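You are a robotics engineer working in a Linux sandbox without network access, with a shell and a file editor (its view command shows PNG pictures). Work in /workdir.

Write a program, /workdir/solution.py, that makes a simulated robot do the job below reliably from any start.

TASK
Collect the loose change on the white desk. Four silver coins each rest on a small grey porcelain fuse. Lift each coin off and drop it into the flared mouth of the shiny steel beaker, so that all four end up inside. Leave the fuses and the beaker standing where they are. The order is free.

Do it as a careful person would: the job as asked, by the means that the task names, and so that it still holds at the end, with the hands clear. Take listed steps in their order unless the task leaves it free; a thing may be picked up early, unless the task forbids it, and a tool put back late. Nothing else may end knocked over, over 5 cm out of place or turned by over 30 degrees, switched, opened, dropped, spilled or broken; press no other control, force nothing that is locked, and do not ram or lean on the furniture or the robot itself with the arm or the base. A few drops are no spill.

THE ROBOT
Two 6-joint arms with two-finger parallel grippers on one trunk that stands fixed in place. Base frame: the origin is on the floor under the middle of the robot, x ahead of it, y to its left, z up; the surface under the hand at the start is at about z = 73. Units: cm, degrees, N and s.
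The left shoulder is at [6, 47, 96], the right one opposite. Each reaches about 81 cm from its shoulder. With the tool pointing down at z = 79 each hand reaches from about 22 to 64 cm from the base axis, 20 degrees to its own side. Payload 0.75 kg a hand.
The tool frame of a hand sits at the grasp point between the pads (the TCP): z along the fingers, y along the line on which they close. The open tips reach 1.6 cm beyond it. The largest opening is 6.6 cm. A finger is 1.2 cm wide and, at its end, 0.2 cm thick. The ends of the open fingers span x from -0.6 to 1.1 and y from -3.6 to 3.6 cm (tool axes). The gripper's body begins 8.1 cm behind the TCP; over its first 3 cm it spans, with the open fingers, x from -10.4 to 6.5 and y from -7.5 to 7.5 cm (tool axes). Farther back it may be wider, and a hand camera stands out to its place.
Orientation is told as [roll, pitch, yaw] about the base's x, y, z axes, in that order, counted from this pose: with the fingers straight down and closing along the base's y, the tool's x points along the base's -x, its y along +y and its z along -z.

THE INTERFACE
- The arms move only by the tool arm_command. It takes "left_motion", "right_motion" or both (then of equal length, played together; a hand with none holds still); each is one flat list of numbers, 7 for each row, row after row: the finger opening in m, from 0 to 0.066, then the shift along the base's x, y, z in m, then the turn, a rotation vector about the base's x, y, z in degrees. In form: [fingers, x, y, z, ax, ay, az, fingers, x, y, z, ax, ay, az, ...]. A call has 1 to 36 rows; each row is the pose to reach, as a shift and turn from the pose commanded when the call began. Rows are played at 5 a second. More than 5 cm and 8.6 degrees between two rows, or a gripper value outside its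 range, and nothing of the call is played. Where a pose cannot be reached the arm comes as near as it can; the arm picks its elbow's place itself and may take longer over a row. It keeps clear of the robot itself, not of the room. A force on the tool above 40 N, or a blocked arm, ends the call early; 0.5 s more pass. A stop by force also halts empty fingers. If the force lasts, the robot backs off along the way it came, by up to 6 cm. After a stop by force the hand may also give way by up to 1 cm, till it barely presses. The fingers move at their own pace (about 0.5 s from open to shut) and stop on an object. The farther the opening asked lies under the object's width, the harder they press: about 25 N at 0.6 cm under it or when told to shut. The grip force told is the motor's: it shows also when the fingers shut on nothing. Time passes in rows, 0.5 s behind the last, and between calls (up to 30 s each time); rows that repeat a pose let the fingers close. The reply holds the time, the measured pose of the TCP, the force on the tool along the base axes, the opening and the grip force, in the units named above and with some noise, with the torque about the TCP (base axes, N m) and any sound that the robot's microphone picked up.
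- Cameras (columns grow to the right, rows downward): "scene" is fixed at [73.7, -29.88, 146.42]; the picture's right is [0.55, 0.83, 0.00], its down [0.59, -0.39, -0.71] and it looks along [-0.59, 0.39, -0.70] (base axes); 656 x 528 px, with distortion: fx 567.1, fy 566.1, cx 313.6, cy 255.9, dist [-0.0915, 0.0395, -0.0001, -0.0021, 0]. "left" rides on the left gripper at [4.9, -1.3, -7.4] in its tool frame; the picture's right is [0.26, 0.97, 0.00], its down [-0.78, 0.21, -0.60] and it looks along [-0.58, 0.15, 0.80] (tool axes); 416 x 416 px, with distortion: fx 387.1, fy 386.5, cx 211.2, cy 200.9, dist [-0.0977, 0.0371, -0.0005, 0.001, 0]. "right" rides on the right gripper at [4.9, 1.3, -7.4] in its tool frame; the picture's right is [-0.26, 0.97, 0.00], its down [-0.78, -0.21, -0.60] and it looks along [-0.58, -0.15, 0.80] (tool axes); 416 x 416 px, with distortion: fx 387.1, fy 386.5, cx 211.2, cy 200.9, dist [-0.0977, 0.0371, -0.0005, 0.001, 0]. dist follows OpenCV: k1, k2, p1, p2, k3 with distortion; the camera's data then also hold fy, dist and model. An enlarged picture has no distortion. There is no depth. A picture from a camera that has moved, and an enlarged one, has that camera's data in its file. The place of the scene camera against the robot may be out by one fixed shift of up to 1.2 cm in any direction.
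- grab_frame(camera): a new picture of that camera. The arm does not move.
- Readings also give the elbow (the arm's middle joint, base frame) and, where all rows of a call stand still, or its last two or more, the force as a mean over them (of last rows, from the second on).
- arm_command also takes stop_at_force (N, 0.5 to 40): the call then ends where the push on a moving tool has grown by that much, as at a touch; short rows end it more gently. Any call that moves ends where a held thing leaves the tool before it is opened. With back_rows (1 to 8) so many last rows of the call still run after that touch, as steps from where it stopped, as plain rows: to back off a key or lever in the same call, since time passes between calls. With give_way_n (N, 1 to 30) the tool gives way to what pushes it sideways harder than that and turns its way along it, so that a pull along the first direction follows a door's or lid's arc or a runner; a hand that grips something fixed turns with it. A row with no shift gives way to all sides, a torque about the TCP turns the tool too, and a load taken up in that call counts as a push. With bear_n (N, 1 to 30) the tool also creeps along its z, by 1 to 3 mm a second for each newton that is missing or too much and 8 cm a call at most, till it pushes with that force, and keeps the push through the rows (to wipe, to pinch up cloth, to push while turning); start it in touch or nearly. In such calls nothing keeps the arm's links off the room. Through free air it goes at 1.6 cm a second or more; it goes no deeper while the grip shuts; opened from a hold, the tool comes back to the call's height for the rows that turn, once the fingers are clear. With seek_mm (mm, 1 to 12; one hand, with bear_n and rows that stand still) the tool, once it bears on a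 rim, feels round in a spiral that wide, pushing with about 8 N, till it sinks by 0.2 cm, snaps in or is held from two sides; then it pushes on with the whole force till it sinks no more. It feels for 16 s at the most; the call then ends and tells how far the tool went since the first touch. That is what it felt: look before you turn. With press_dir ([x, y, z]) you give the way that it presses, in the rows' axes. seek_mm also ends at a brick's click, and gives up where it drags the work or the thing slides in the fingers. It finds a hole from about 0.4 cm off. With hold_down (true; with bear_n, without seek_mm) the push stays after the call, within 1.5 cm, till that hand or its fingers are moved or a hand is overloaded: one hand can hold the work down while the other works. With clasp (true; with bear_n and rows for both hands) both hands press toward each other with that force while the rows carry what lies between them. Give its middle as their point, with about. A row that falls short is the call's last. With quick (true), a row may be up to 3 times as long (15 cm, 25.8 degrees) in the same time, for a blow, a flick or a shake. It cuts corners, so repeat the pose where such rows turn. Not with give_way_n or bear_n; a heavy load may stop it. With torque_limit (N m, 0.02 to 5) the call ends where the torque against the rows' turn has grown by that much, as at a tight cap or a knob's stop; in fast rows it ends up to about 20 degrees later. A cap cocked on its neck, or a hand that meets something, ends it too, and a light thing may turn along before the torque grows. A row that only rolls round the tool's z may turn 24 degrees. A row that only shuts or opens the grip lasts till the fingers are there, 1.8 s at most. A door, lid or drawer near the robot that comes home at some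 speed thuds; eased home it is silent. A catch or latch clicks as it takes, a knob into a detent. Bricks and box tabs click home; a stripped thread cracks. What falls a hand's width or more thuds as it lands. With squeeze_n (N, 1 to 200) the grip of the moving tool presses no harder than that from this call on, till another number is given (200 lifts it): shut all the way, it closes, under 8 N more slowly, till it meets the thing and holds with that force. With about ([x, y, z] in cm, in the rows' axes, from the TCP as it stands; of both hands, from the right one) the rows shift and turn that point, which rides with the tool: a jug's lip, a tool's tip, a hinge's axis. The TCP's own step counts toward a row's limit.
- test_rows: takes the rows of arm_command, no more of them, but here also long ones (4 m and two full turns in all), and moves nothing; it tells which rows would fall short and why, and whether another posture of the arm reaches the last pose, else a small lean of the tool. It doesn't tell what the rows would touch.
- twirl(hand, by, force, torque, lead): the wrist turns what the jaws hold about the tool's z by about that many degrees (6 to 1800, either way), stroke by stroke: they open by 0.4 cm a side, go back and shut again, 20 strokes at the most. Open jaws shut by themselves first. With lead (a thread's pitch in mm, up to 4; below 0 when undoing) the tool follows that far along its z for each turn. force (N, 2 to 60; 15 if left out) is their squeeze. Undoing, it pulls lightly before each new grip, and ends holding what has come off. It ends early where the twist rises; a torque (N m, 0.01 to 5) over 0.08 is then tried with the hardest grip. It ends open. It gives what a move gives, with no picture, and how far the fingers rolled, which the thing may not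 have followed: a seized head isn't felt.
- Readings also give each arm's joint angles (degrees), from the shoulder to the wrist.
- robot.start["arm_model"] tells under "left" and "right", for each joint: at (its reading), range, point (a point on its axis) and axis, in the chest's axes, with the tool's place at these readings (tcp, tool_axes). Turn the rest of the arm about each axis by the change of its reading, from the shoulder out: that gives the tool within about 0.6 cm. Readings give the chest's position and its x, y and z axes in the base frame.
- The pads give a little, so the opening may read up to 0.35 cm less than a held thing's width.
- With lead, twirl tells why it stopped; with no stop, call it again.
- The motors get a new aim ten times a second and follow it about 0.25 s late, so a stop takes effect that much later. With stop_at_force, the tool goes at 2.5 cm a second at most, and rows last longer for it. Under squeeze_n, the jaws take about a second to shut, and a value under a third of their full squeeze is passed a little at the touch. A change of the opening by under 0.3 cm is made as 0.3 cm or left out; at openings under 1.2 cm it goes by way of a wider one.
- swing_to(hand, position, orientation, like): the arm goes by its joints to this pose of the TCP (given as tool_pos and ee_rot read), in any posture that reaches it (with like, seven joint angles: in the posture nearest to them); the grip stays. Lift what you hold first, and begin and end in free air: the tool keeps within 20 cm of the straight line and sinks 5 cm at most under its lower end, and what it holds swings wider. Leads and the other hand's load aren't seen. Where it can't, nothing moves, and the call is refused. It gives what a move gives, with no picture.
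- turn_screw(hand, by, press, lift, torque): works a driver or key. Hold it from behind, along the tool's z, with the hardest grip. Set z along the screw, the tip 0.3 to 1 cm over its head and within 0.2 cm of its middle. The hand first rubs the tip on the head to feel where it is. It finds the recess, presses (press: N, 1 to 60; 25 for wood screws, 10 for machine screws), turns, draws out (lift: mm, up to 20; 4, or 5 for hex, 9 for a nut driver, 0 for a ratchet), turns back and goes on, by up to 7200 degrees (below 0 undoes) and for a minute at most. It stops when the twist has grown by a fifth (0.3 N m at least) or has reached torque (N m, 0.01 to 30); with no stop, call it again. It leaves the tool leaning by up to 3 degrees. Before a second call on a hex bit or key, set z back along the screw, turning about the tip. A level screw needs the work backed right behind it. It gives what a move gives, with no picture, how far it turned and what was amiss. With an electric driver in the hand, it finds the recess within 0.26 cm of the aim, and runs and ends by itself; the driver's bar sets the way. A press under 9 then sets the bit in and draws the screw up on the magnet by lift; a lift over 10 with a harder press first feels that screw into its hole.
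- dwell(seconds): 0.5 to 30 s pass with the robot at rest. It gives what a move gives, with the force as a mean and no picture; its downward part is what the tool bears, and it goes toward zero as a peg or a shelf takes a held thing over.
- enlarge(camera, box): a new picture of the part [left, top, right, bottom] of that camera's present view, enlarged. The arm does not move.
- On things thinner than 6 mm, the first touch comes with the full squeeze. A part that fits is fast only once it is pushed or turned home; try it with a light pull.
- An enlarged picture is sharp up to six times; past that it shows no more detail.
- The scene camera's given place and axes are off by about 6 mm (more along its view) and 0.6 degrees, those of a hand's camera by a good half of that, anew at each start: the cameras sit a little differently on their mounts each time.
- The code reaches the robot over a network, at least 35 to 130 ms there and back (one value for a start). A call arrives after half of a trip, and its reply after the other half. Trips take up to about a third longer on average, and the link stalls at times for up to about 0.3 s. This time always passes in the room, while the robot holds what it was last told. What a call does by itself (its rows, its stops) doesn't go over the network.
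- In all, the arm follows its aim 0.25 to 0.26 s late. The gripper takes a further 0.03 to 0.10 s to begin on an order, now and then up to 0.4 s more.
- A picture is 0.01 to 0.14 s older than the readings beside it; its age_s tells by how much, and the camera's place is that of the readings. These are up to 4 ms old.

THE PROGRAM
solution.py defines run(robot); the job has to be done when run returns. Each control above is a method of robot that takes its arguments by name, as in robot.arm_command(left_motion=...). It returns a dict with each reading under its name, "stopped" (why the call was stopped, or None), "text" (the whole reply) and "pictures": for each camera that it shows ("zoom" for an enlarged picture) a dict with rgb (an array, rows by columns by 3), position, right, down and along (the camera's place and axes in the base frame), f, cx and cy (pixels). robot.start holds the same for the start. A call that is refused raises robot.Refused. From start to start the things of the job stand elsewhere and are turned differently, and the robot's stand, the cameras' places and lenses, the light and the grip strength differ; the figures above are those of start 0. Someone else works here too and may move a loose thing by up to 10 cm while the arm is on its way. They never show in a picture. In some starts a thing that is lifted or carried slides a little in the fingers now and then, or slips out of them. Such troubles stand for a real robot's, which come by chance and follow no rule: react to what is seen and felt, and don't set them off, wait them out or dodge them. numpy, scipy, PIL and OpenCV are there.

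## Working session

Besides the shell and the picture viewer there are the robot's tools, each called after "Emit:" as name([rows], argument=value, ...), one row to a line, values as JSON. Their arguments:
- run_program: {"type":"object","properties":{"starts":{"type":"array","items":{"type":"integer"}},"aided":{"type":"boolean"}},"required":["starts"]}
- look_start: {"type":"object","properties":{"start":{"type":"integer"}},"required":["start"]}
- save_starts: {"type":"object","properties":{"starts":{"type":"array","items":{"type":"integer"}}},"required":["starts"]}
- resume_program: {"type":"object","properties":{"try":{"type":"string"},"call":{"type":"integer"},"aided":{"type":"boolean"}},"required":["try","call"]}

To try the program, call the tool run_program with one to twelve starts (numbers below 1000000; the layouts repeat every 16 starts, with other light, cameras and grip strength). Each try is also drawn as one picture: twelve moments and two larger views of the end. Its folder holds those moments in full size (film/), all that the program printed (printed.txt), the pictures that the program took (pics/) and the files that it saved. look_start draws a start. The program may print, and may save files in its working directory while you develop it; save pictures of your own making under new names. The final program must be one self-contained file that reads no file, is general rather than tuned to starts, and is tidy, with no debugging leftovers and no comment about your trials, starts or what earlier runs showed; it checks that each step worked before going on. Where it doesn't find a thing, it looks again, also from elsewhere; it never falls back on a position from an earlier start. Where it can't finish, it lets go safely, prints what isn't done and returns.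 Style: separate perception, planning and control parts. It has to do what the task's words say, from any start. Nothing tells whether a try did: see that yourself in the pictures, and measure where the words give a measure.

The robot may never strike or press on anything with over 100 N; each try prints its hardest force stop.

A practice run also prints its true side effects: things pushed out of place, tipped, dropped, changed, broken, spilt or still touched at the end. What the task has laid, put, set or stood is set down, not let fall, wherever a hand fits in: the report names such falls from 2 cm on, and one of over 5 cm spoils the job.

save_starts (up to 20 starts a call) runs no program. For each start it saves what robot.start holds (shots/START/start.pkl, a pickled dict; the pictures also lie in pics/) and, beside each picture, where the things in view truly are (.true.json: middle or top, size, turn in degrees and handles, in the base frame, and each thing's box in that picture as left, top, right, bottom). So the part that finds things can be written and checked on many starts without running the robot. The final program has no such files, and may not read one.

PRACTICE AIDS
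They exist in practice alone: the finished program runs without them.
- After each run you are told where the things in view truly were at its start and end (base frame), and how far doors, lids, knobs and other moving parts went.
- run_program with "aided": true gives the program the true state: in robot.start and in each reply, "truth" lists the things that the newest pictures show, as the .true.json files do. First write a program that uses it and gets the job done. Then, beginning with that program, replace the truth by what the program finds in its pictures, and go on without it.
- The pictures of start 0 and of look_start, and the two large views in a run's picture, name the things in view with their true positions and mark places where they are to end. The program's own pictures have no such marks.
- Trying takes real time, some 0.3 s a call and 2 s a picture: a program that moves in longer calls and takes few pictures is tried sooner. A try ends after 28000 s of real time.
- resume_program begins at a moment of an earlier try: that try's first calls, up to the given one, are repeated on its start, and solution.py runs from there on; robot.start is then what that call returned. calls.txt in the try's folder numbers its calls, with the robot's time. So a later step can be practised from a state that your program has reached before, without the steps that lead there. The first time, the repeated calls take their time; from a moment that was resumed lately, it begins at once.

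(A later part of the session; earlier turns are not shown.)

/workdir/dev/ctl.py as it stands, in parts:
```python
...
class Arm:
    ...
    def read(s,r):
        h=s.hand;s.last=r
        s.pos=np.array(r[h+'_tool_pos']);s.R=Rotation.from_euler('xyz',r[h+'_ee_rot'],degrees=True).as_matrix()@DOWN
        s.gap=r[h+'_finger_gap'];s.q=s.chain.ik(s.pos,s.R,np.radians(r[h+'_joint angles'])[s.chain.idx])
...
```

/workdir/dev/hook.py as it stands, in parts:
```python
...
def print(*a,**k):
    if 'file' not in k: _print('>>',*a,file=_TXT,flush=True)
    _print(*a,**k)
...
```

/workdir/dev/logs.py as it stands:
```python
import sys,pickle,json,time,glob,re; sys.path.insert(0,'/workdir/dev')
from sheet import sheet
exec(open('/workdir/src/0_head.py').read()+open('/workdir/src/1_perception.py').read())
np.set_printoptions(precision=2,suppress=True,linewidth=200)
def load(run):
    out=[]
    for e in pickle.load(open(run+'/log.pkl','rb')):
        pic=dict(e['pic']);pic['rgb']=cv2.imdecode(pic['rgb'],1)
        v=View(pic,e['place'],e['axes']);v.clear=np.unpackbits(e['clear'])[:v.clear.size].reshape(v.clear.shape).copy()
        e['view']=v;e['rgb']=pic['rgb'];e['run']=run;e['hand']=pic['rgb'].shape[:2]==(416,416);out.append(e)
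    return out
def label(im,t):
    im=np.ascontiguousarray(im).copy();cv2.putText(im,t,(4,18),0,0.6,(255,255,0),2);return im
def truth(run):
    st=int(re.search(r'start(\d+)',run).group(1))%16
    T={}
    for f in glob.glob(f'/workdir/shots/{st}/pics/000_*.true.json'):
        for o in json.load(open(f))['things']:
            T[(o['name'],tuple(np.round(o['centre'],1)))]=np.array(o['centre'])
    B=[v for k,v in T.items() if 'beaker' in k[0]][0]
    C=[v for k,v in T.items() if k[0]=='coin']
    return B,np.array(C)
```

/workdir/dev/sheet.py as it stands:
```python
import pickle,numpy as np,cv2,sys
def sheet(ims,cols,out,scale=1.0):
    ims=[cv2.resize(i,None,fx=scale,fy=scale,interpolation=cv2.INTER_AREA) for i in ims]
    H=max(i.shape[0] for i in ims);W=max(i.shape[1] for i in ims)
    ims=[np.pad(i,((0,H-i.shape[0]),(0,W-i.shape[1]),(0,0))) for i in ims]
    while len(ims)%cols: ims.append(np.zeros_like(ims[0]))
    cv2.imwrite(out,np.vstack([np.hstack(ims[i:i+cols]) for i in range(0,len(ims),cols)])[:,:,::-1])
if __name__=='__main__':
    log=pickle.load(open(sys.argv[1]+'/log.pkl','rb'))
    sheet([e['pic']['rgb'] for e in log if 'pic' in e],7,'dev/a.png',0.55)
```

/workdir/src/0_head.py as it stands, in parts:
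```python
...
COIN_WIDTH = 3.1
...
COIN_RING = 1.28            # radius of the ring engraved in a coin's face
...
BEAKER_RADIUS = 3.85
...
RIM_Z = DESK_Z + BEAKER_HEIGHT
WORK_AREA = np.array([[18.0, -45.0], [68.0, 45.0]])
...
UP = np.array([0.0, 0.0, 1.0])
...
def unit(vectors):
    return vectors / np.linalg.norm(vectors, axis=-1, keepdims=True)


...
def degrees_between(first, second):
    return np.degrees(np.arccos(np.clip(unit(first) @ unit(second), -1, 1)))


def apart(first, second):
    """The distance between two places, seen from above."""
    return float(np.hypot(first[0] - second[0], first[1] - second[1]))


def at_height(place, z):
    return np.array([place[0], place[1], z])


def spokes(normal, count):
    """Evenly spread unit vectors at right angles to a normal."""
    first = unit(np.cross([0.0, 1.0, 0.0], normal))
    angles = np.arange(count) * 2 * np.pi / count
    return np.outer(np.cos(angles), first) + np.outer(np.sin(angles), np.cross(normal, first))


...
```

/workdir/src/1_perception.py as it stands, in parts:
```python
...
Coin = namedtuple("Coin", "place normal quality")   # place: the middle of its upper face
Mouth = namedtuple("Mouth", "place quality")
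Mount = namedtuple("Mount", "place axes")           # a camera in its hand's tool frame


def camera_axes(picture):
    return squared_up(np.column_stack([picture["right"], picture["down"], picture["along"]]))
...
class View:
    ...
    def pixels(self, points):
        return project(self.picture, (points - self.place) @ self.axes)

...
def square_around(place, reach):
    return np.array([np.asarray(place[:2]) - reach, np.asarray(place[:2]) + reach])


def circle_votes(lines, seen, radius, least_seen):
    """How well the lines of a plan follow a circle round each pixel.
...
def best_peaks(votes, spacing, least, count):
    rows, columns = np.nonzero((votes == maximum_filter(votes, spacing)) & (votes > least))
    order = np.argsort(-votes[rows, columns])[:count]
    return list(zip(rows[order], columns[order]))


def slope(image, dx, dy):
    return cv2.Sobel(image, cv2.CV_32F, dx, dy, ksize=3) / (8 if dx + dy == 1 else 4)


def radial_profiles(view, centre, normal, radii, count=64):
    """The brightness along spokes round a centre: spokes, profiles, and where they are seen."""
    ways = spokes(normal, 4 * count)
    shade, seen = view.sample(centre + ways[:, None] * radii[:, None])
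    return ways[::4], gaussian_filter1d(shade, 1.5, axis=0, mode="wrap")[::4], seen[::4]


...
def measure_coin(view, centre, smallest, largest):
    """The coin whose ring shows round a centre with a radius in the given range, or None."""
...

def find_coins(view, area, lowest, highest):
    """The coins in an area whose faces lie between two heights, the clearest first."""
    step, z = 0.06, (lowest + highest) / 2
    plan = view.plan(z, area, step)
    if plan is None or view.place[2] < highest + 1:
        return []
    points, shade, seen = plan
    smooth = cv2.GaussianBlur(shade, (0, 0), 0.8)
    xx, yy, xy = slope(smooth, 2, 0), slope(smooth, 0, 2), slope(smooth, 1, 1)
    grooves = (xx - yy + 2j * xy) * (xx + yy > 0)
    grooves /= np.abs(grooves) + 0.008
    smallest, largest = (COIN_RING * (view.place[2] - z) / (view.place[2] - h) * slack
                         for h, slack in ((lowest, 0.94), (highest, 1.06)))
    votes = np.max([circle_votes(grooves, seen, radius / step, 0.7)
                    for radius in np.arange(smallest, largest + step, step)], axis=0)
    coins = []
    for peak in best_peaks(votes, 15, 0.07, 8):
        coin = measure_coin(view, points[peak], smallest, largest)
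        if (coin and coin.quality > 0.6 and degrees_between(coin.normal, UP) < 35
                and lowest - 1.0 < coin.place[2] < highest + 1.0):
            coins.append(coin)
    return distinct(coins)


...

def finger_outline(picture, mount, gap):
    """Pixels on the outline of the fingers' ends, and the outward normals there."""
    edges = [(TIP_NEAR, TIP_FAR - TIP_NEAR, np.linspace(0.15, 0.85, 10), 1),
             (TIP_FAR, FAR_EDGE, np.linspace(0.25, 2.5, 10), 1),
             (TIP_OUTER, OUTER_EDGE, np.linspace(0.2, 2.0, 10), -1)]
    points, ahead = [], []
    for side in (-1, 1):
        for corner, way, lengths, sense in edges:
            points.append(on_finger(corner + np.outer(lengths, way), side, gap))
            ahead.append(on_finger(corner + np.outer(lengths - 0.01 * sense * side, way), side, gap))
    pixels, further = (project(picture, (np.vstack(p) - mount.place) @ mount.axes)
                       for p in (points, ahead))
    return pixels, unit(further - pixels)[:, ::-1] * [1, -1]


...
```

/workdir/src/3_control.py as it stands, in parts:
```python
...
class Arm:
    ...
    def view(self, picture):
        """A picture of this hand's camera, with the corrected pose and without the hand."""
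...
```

View /workdir/runs/010_start40075/film.png

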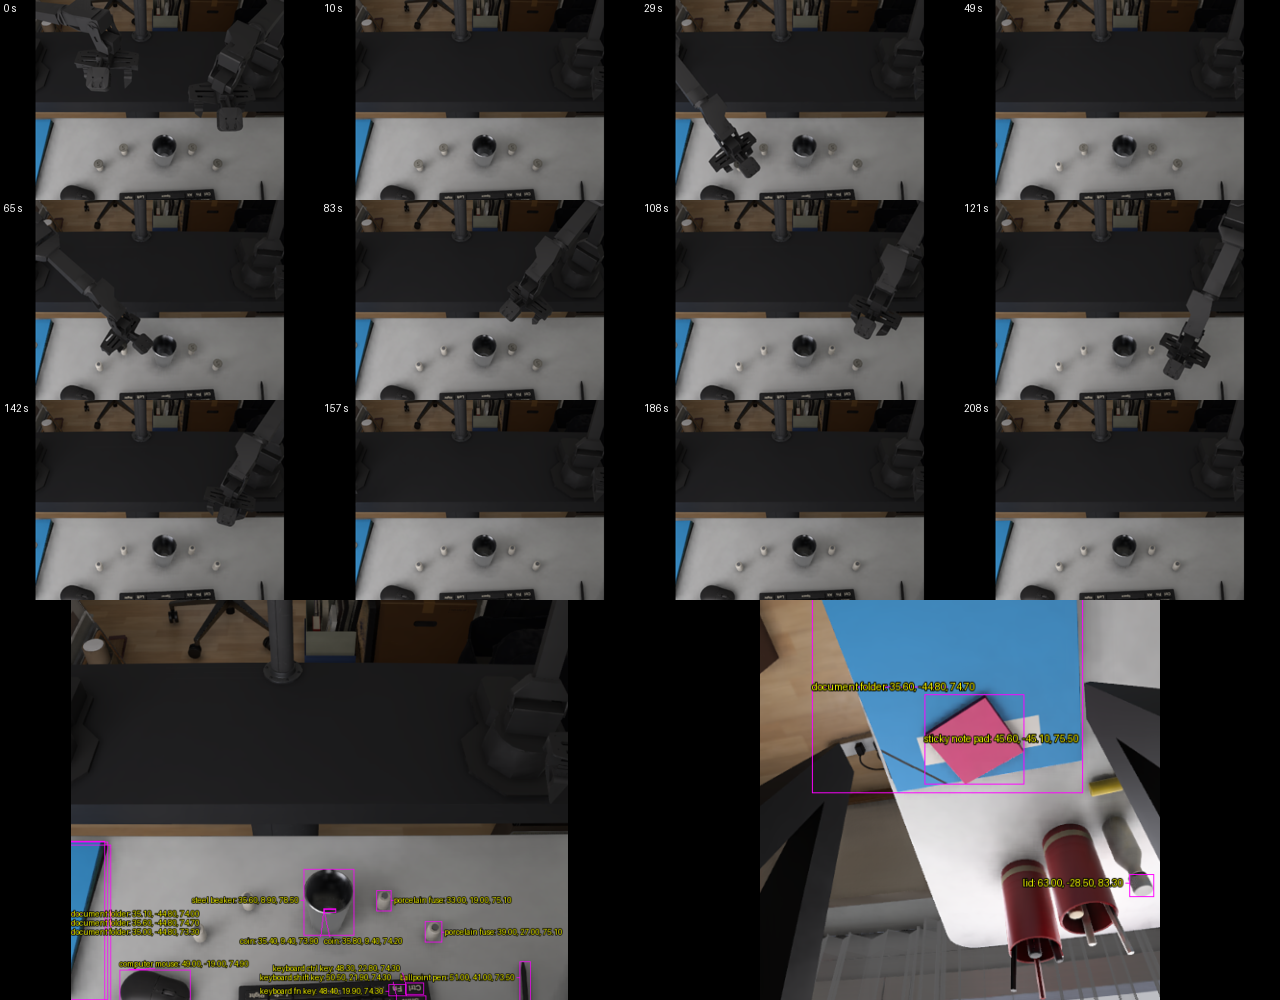

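```bash
cd /workdir; grep -v 'find_coins $' runs/010_start40075/trace.txt | cut -c1-130 | tail -42 | head -32
cd dev; cat > t3.py <<'EOF'
from logs import *
ims=[]
for st,ns in ((40075,(34,48)),(52311,(35,38,41,44,47,50))):
    L=load(f'/workdir/runs/010_start{st}')
    for e in L:
        if e['n'] in ns and e['fn']=='find_mouth':
            im=e['rgb'].copy();im[e['view'].clear==0]//=2
            if e['out']:
                for p in e['view'].pixels(e['out'][0]+BEAKER_RADIUS*spokes(UP,40)):cv2.circle(im,tuple(int(x) for x in p),1,(255,0,0),-1)
            ims.append(label(im,f"{st} {e['n']} {e['out'] and round(e['out'][1],2)}"))
sheet(ims[:8],4,'/workdir/dev/a.png',0.9)
EOF
python3 t3.py
```

```text
123 grab_frame {'camera': 'scene'}
    find_mouth [35.24  8.   84.  ] q0.86
124 t=159.1 r 5 o=5.0 [31.9, -37.71, 88.27] [-0.4, 0.8, 19.2] gap 5.12 grip 0.1 F [-12.1, -2.7, -1.5] 
125 t=161.3 r 8 o=5.0 [31.27, -37.98, 79.57] [0.2, 1.1, 19.8] gap 5.12 grip 0.1 F [2.0, 2.0, 7.3] 
126 grab_frame {'camera': 'right'}
    find_coins [ 31.3  -38.29  75.34][ 0.2 -0.5] q1.00
127 t=163.3 r 6 o=5.0 [31.56, -38.18, 76.7] [0.1, 0.8, 19.6] gap 5.1 grip 0.0 F [-1.6, 0.2, 16.2] 
128 grab_frame {'camera': 'right'}
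    find_coins [ 31.32 -38.32  75.33][0.  0.1] q0.88
    nudge [ 0.14 -0.    0.02]
129 t=164.8 r 3 o=5.0 [31.62, -38.19, 76.68] [0.0, 0.7, 19.5] gap 5.08 grip 0.1 F [-6.5, 0.4, 5.4] 
130 grab_frame {'camera': 'right'}
    find_coins [ 31.38 -38.32  75.31][0.2 0. ] q0.94
    nudge [ 0.14 -0.    0.02]
131 t=166.2 r 3 o=5.0 [31.92, -38.14, 76.68] [-0.2, -0.2, 19.9] gap 5.12 grip 0.1 F [-4.2, -0.9, 6.5] 
132 grab_frame {'camera': 'right'}
    find_coins [ 31.73 -38.28  75.3 ][-0.   0.1] q0.94
    nudge [ 0.16 -0.    0.02]
133 t=167.6 r 3 o=5.0 [32.1, -38.1, 76.69] [-0.3, -0.6, 20.9] gap 5.14 grip 1.4 F [2.6, 1.5, 3.1] 
134 grab_frame {'camera': 'right'}
    find_coins [ 31.84 -38.26  75.3 ][-0.   0.2] q0.94
135 t=170.8 r 6 o=0.0 [32.25, -38.11, 76.74] [-0.5, -1.0, 21.0] gap 2.98 grip 11.8 F [-2.5, -2.1, 0.6] 
136 t=172.6 r 6 o=0.0 [32.64, -38.0, 78.42] [-0.4, -1.8, 21.1] gap 2.98 grip 12.2 F [1.2, 0.5, -10.2] 
137 t=174.6 r 7 o=0.0 [32.62, -38.36, 88.56] [-1.3, -1.6, 20.3] gap 2.98 grip 13.0 F [1.5, -0.3, -10.9] 
138 t=180.0 r 24 o=0.0 [32.83, 5.9, 88.43] [0.0, -9.0, 61.2] gap 2.98 grip 12.4 F [-12.4, -26.7, -2.7] 
139 grab_frame {'camera': 'right'}
    find_mouth None
140 t=186.2 r 27 o=0.0 [30.24, -43.67, 102.07] [0.1, -0.2, 8.7] gap 2.98 grip 12.4 F [9.0, 2.8, -3.3] 
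141 grab_frame {'camera': 'scene'}
    find_mouth [35.25  8.   84.  ] q0.84
142 t=192.9 r 27 o=0.0 [32.17, 5.96, 87.89] [-0.1, -9.0, 62.0] gap 2.96 grip 15.7 F [-12.6, -25.2, -2.4] 
143 grab_frame {'camera': 'right'}
```

View /workdir/dev/a.png

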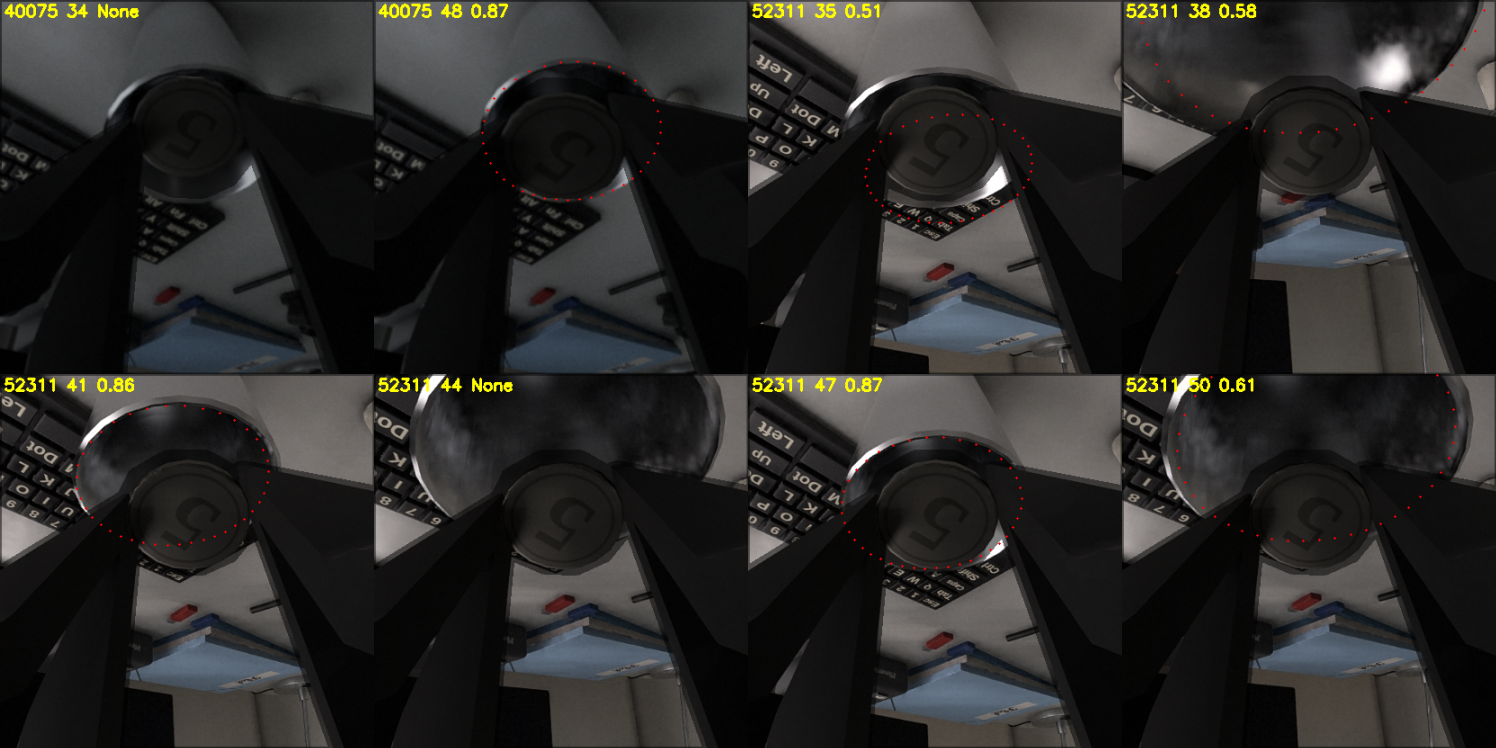

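```bash
cd /workdir; cp -r src dev/src_v2; python3 - <<'EOF'
p='src/1_perception.py';s=open(p).read()
s=s.replace('''Mouth = namedtuple("Mouth", "place quality")
''','''Circle = namedtuple("Circle", "place quality")
''')
a=s.index('def find_coins');b=s.index('def finger_outline')
s=s[:a]+'''def apparent_radii(view, radius, lowest, highest, slack):
    """The least and greatest radius of a circle between two heights, in a plan halfway up."""
    above = view.place[2] - (lowest + highest) / 2
    return (radius * (1 - slack) * above / (view.place[2] - lowest),
            radius * (1 + slack) * above / (view.place[2] - highest))


def find_rings(view, area, lowest, highest):
    """The coins whose engraved rings show in an area, between two heights."""
    step = 0.06
    plan = view.plan((lowest + highest) / 2, area, step)
    if plan is None:
        return []
    points, shade, seen = plan
    smooth = cv2.GaussianBlur(shade, (0, 0), 0.8)
    xx, yy, xy = slope(smooth, 2, 0), slope(smooth, 0, 2), slope(smooth, 1, 1)
    grooves = (xx - yy + 2j * xy) * (xx + yy > 0)
    grooves /= np.abs(grooves) + 0.008
    smallest, largest = apparent_radii(view, COIN_RING, lowest, highest, 0.06)
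    votes = np.max([circle_votes(grooves, seen, radius / step, 0.7)
                    for radius in np.arange(smallest, largest + step, step)], axis=0)
    coins = (measure_coin(view, points[peak], smallest, largest)
             for peak in best_peaks(votes, 15, 0.07, 8))
    return [coin for coin in coins if coin and degrees_between(coin.normal, UP) < 35]


def measure_outline(view, centre, radius, least_seen, walled):
    """Fit a level circle to the edges near a guess: its centre, radius and matching share.

    A walled thing shows a second edge on the camera's side, so that side is left out of the fit.
    """
    scale = guessed = radius
    radii = np.arange(-0.2, 0.2, 0.008)
    for slack in (0.12, 0.09, 0.06):
        ways, profiles, seen = radial_profiles(view, centre, UP, radius + scale * radii)
        seen = seen[:, np.abs(radii) < slack + 0.025].all(axis=1)
        if walled:
            seen &= ways @ unit(at_height(view.place - centre, 0.0)) < 0.4
        edges = np.abs(gaussian_filter1d(profiles, 2.5, axis=1, order=1, mode="nearest"))
        edges *= (edges == maximum_filter(edges, (1, 5))) & (np.abs(radii) < slack)
        marked = seen & (edges.max(axis=1) > 0.004)
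        if marked.sum() < 12:
            return None
        rim = (centre + ways * (radius + scale * radii[edges.argmax(axis=1)])[:, None])[marked, :2]
        fit = least_squares(
            lambda guess: np.append(np.linalg.norm(rim - guess[:2], axis=1) - guess[2],
                                    0.5 * (guess[2] - guessed)),
            np.append(centre[:2], radius), loss="cauchy", f_scale=0.03 * scale)
        centre, radius = at_height(fit.x, centre[2]), fit.x[2]
    matching = (np.abs(fit.fun[:-1]) < 0.047 * scale).sum()
    return centre, radius, matching / max(seen.sum(), least_seen * len(ways))


def find_outlines(view, area, radius, lowest, highest, least_seen, walled=False):
    """Level circles of a known radius, with their centres in an area and between two heights."""
    step = radius / 32
    plan = view.plan((lowest + highest) / 2, area + np.array([[-1.4], [1.4]]) * radius, step)
    if plan is None:
        return []
    points, shade, seen = plan
    smooth = cv2.GaussianBlur(shade, (0, 0), 1.2)
    edges = (slope(smooth, 1, 0) + 1j * slope(smooth, 0, 1)) ** 2
    edges /= np.abs(edges) + 0.012 ** 2
    seen = cv2.erode(seen.astype(np.uint8), np.ones((5, 5), np.uint8))
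    smallest, largest = apparent_radii(view, radius, lowest, highest, 0.04)
    radii = np.linspace(smallest, largest, int((largest - smallest) / step / 1.5) + 2)
    votes = np.array([circle_votes(edges, seen, size / step, least_seen) for size in radii])
    votes *= ((points[..., :2] >= area[0]) & (points[..., :2] <= area[1])).all(axis=2)
    circles = []
    for row, column in best_peaks(votes.max(axis=0), 19, 0.3, 4):
        by_size = votes[:, row, column]
        fit = measure_outline(view, points[row, column], radii[by_size.argmax()], least_seen, walled)
        if fit and 0.96 * smallest < fit[1] < 1.04 * largest:
            place = view.place + (fit[0] - view.place) * radius / fit[1]
            circles.append(Circle(place, fit[2] * by_size.max()))
    return circles


def find_coins(view, area, lowest, highest, least_quality):
    """The coins in an area whose faces lie between two heights, the clearest first.

    A coin's back has no ring, so a plain outline also counts, though for less.
    """
    if view.place[2] < highest + 2:
        return []
    plain = [Coin(circle.place, UP, PLAIN_QUALITY) for circle in
             find_outlines(view, area, COIN_WIDTH / 2, lowest, highest, 0.6, walled=True)
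             if circle.quality > 0.6]
    ringed = [coin for coin in find_rings(view, area, lowest, highest)
              if coin.quality > least_quality]
    return distinct(coin for coin in ringed + plain if lowest - 1.0 < coin.place[2] < highest + 1.0)


def distinct(coins):
    kept = []
    for coin in sorted(coins, key=lambda coin: -coin.quality):
        if all(apart(coin.place, other.place) > 2.0 for other in kept):
            kept.append(coin)
    return kept


def find_mouth(view, expected=None):
    """The middle of the beaker's mouth, or None. Less of it need show where it is expected."""
    area, least_seen = (WORK_AREA, 0.65) if expected is None else (square_around(expected, 5), 0.35)
    circles = find_outlines(view, area, BEAKER_RADIUS, RIM_Z - 1.0, RIM_Z + 1.0, least_seen)
    if not circles:
        return None
    best = max(circles, key=lambda circle: circle.quality)
    foreseen = expected is not None and apart(best.place, expected) < 1.5
    return best if best.quality > (0.3 if foreseen else 0.52) else None


'''+s[b:]
s=s.replace('''Mount = namedtuple("Mount", "place axes")           # a camera in its hand's tool frame
''','''Mount = namedtuple("Mount", "place axes")           # a camera in its hand's tool frame

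PLAIN_QUALITY = 0.5         # of a coin that was found by its outline alone
''')
open(p,'w').write(s)
EOF
cd dev; cat > t6.py <<'EOF'
from logs import *
import logs
# outline finder for coins against the ring results and the truth
err=[];miss=0;n=0;F=[];Q=[]
t0=time.time()
for r in sorted(sum((glob.glob('/workdir/runs/'+g) for g in sys.argv[1:]),[])):
    B,C=truth(r)
    for e in load(r):
        if e['fn']!='find_coins':continue
        v=e['view'];a,lo,hi=e['args'][:3]
        cs=find_outlines(v,a,1.55,lo,hi,0.6,True);n+=1
        good=[o for o in e['out'] if o[2]>0.85]
        for o in good:
            m=[c for c in cs if apart(c.place,o[0])<2]
            if m:
                c=max(m,key=lambda c:c.quality);err.append([e['hand'],np.linalg.norm(o[0]-v.place),c.quality,*(c.place-o[0])])
            else: miss+=1
        for c in cs:
            if all(apart(c.place,o[0])>2 for o in good) and c.quality>0.4 and lo-1<c.place[2]<hi+1:F.append((r[-7:],e['n'],e['hand'],c.place.round(1),round(c.quality,2)))
err=np.array(err);print(n,'pictures',(time.time()-t0)/n,'s each; missed',miss)
for name,m in(('scene',err[:,0]==0),('hand far',(err[:,0]==1)&(err[:,1]>16)),('hand mid',(err[:,0]==1)&(err[:,1]<16)&(err[:,1]>11)),('hand near',(err[:,0]==1)&(err[:,1]<11))):
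    print(name,m.sum(),'q pct',np.percentile(err[m,2],[5,25,50]),'dz pct',np.percentile(err[m,5],[5,25,50,75,95]),'xy95',np.percentile(np.hypot(err[m,3],err[m,4]),95).round(2))
for f in F:print(*f)
EOF
python3 t6.py 009_start15 009_start37 010_start40075 008_start30 010_start615 > o1.txt & python3 t6.py 009_start33 > o2.txt; wait; head -40 o1.txt; head -5 o2.txt; tail -n +6 o2.txt | awk '{print $2,$3,$4,$5,$6,$7,$8}' | head -70 | paste - - -
```

```text
392 pictures 0.5287034310856644 s each; missed 13
scene 40 q pct [0.64 0.82 0.86] dz pct [-1.02 -0.6  -0.33 -0.14  0.44] xy95 0.83
hand far 28 q pct [0.71 0.79 0.87] dz pct [-1.7  -0.46 -0.29 -0.17  0.25] xy95 1.02
hand mid 24 q pct [0.62 0.69 0.72] dz pct [-1.05 -0.84 -0.25 -0.05  0.04] xy95 0.61
hand near 49 q pct [0.61 0.74 0.78] dz pct [-0.7  -0.52 -0.11 -0.05 -0.02] xy95 0.5
start30 4 False [ 48.8 -13.   75.6] 0.59
start30 4 False [ 57.1 -19.8  75.3] 0.4
start30 11 False [58.1 22.9 72.7] 0.44
start30 89 False [43.2 -1.1 78.1] 0.42
start30 92 False [58.1 23.1 73.2] 0.46
start30 92 False [48.6 26.7 71.5] 0.4
start30 102 False [42.1 -1.5 72.6] 0.46
start30 105 False [58.1 23.1 73.4] 0.45
start30 118 True [45.8 -2.  74.7] 0.57
start30 143 False [43.6 -1.1 78.6] 0.48
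start30 146 False [58.1 22.9 72.8] 0.46
start30 159 False [48.9 26.8 72.2] 0.46
start30 159 False [58.1 23.  72.9] 0.45
start15 4 False [ 51.9 -34.6  72.1] 0.41
start15 12 False [43.1 16.2 74.9] 0.52
start15 86 True [44.8 16.6 76.1] 0.72
start15 117 False [53.5 13.1 74.7] 0.43
start15 188 False [53.3 12.9 73.9] 0.49
start15 192 True [48.  11.5 69.2] 0.55
start37 10 False [42.8 20.2 72. ] 0.8
start37 83 True [39.3 21.9 77.1] 0.63
start37 85 True [39.4 21.9 77. ] 0.64
start37 87 True [39.4 21.8 77. ] 0.67
start37 89 True [39.4 21.8 77. ] 0.76
start37 99 False [ 35.7 -12.4  73.2] 0.65
start37 101 False [49.  14.3 72.6] 0.45
start37 102 False [ 35.6 -12.2  73.4] 0.62
start37 102 False [56.2 -5.2 72.3] 0.41
start37 127 True [34.2 12.2 73.1] 0.55
start37 145 True [34.9 11.7 73.3] 0.6
start37 152 False [56.8 -5.6 71.8] 0.42
start37 162 True [34.8 11.9 74.9] 0.47
start37 170 False [56.6 -5.5 72. ] 0.41
start37 176 True [35.9 10.2 71.7] 0.56
start37 180 False [52.9 -2.5 71.3] 0.4
300 pictures 0.6598610989252727 s each; missed 12
scene 16 q pct [0.62 0.86 0.86] dz pct [-1.2  -0.27 -0.18 -0.07  0.18] xy95 0.39
hand far 41 q pct [0.48 0.74 0.82] dz pct [-0.7  -0.51 -0.37 -0.15  1.01] xy95 0.66
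hand mid 11 q pct [0.31 0.7  0.76] dz pct [-0.97 -0.05 -0.02  0.01  0.12] xy95 0.56
hand near 10 q pct [0.67 0.68 0.72] dz pct [-0.25 -0.06 -0.04 -0.02  0.02] xy95 0.28
4 False [ 44.9 -23.3 78.2] 0.88	5 False [ 44.9 -23.3 78.1] 0.9	10 False [59. 2.3 75. ] 0.42
16 True [ 47.7 -26.1 80.8] 0.42	61 True [38.3 9.7 77.6] 0.79 	63 True [38.2 9.7 77.6] 0.73 
81 True [44.6 17.5 76.9] 0.78 	83 True [44.6 17.5 77. ] 0.76	98 False [36. 10.1 74.3] 0.62 
107 True [ 36.1 -12.7 73.5] 0.51	109 True [ 36.1 -12.7 73.7] 0.78	111 True [ 36.2 -12.6 73.8] 0.76
111 True [35. -9.6 73.6] 0.64 	113 True [ 36.3 -12.6 74.1] 0.79	113 True [35. -9.4 73.5] 0.53 
124 False [36.1 10.1 74.4] 0.62 	133 True [ 36.4 -12.6 73.7] 0.87	135 True [ 36.2 -12.5 73.8] 0.75
135 True [35. -9.6 73.6] 0.66 	137 True [ 36.2 -12.5 74. ]	137 True [35.1 -9.6 73.7] 0.6 
139 True [ 36.2 -12.4 74.1] 0.81	139 True [35.1 -9.6 73.6] 0.52 	150 False [36.1 10.1 74.4] 0.64 
150 False [58.7 2.2 74. ] 0.44	153 True [ 34.5 -10.3 72.6] 0.74	159 True [ 36.1 -12.5 73.8] 0.77
159 True [35. -9.6 73.6] 0.61 	161 True [ 36.2 -12.4 74. ]	161 True [34.9 -9.4 73.5] 0.56 
163 True [ 36.3 -12.2 74.3] 0.72	163 True [35.1 -9.4 73.5] 0.44 	165 True [ 36.3 -12.1 74.2] 0.65
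165 True [35.1 -9.5 73.6] 0.47 	176 False [36.1 10.1 74.4] 0.62 	176 False [53. 6.5 71.3] 0.42 
176 False [58.8 2.2 74.4] 0.41 	179 True [35.2 -9.4 73.5] 0.65 	185 True [ 35.3 -10. 73.7] 0.71
201 False [36. 10.1 74.3] 0.62 	223 False [36.1 10.1 74.5] 0.62 	223 False [53.1 12.6 72. ] 0.53
223 False [58.8 2.3 74.6] 0.42 	235 True [ 53. -14.7 78.1] 0.42	240 True [34.1 10.4 73.3] 0.8 
242 True [34.3 10.9 72.7] 0.75 	248 True [49.1 8.9 79.3] 0.41 	254 True [ 51.3 -14.4 79.3] 0.42
259 True [59.2 11.1 73.8] 0.4 	259 True [ 46.3 -13. 79.1] 0.42	264 True [33.9 10.5 73.2] 0.73 
279 False [36.1 10.1 74.4] 0.64 	279 False [59.2 2.4 75.6] 0.41 	296 True [34.2 10.7 72.9] 0.75 
297 True [57.1 10.2 75.7] 0.42 	297 True [55.7 6.1 76.9] 0.41 	298 True [34.1 10.4 73.3] 0.83 
304 True [49.2 9. 79.1] 0.44 	316 True [34.8 11.4 71.9] 0.71 	320 True [33.9 10.5 73.2] 0.76 
321 True [47.8 10.3 77.6] 0.42 	345 False [36.2 10.1 74.5] 0.64 	357 False [36.2 10.1 74.6] 0.62 
357 False [59. 2.3 74.9] 0.42 	363 True [ 45.3 -32. 79.4] 0.44	374 True [34.2 10.6 73. ] 0.82
375 True [52.1 6. 73.7] 0.43 	376 True [34.2 10.5 73. ] 0.86	381 True [56.7 1.4 78.3] 0.4 
382 True [49.3 9.2 79. ] 0.47		
```

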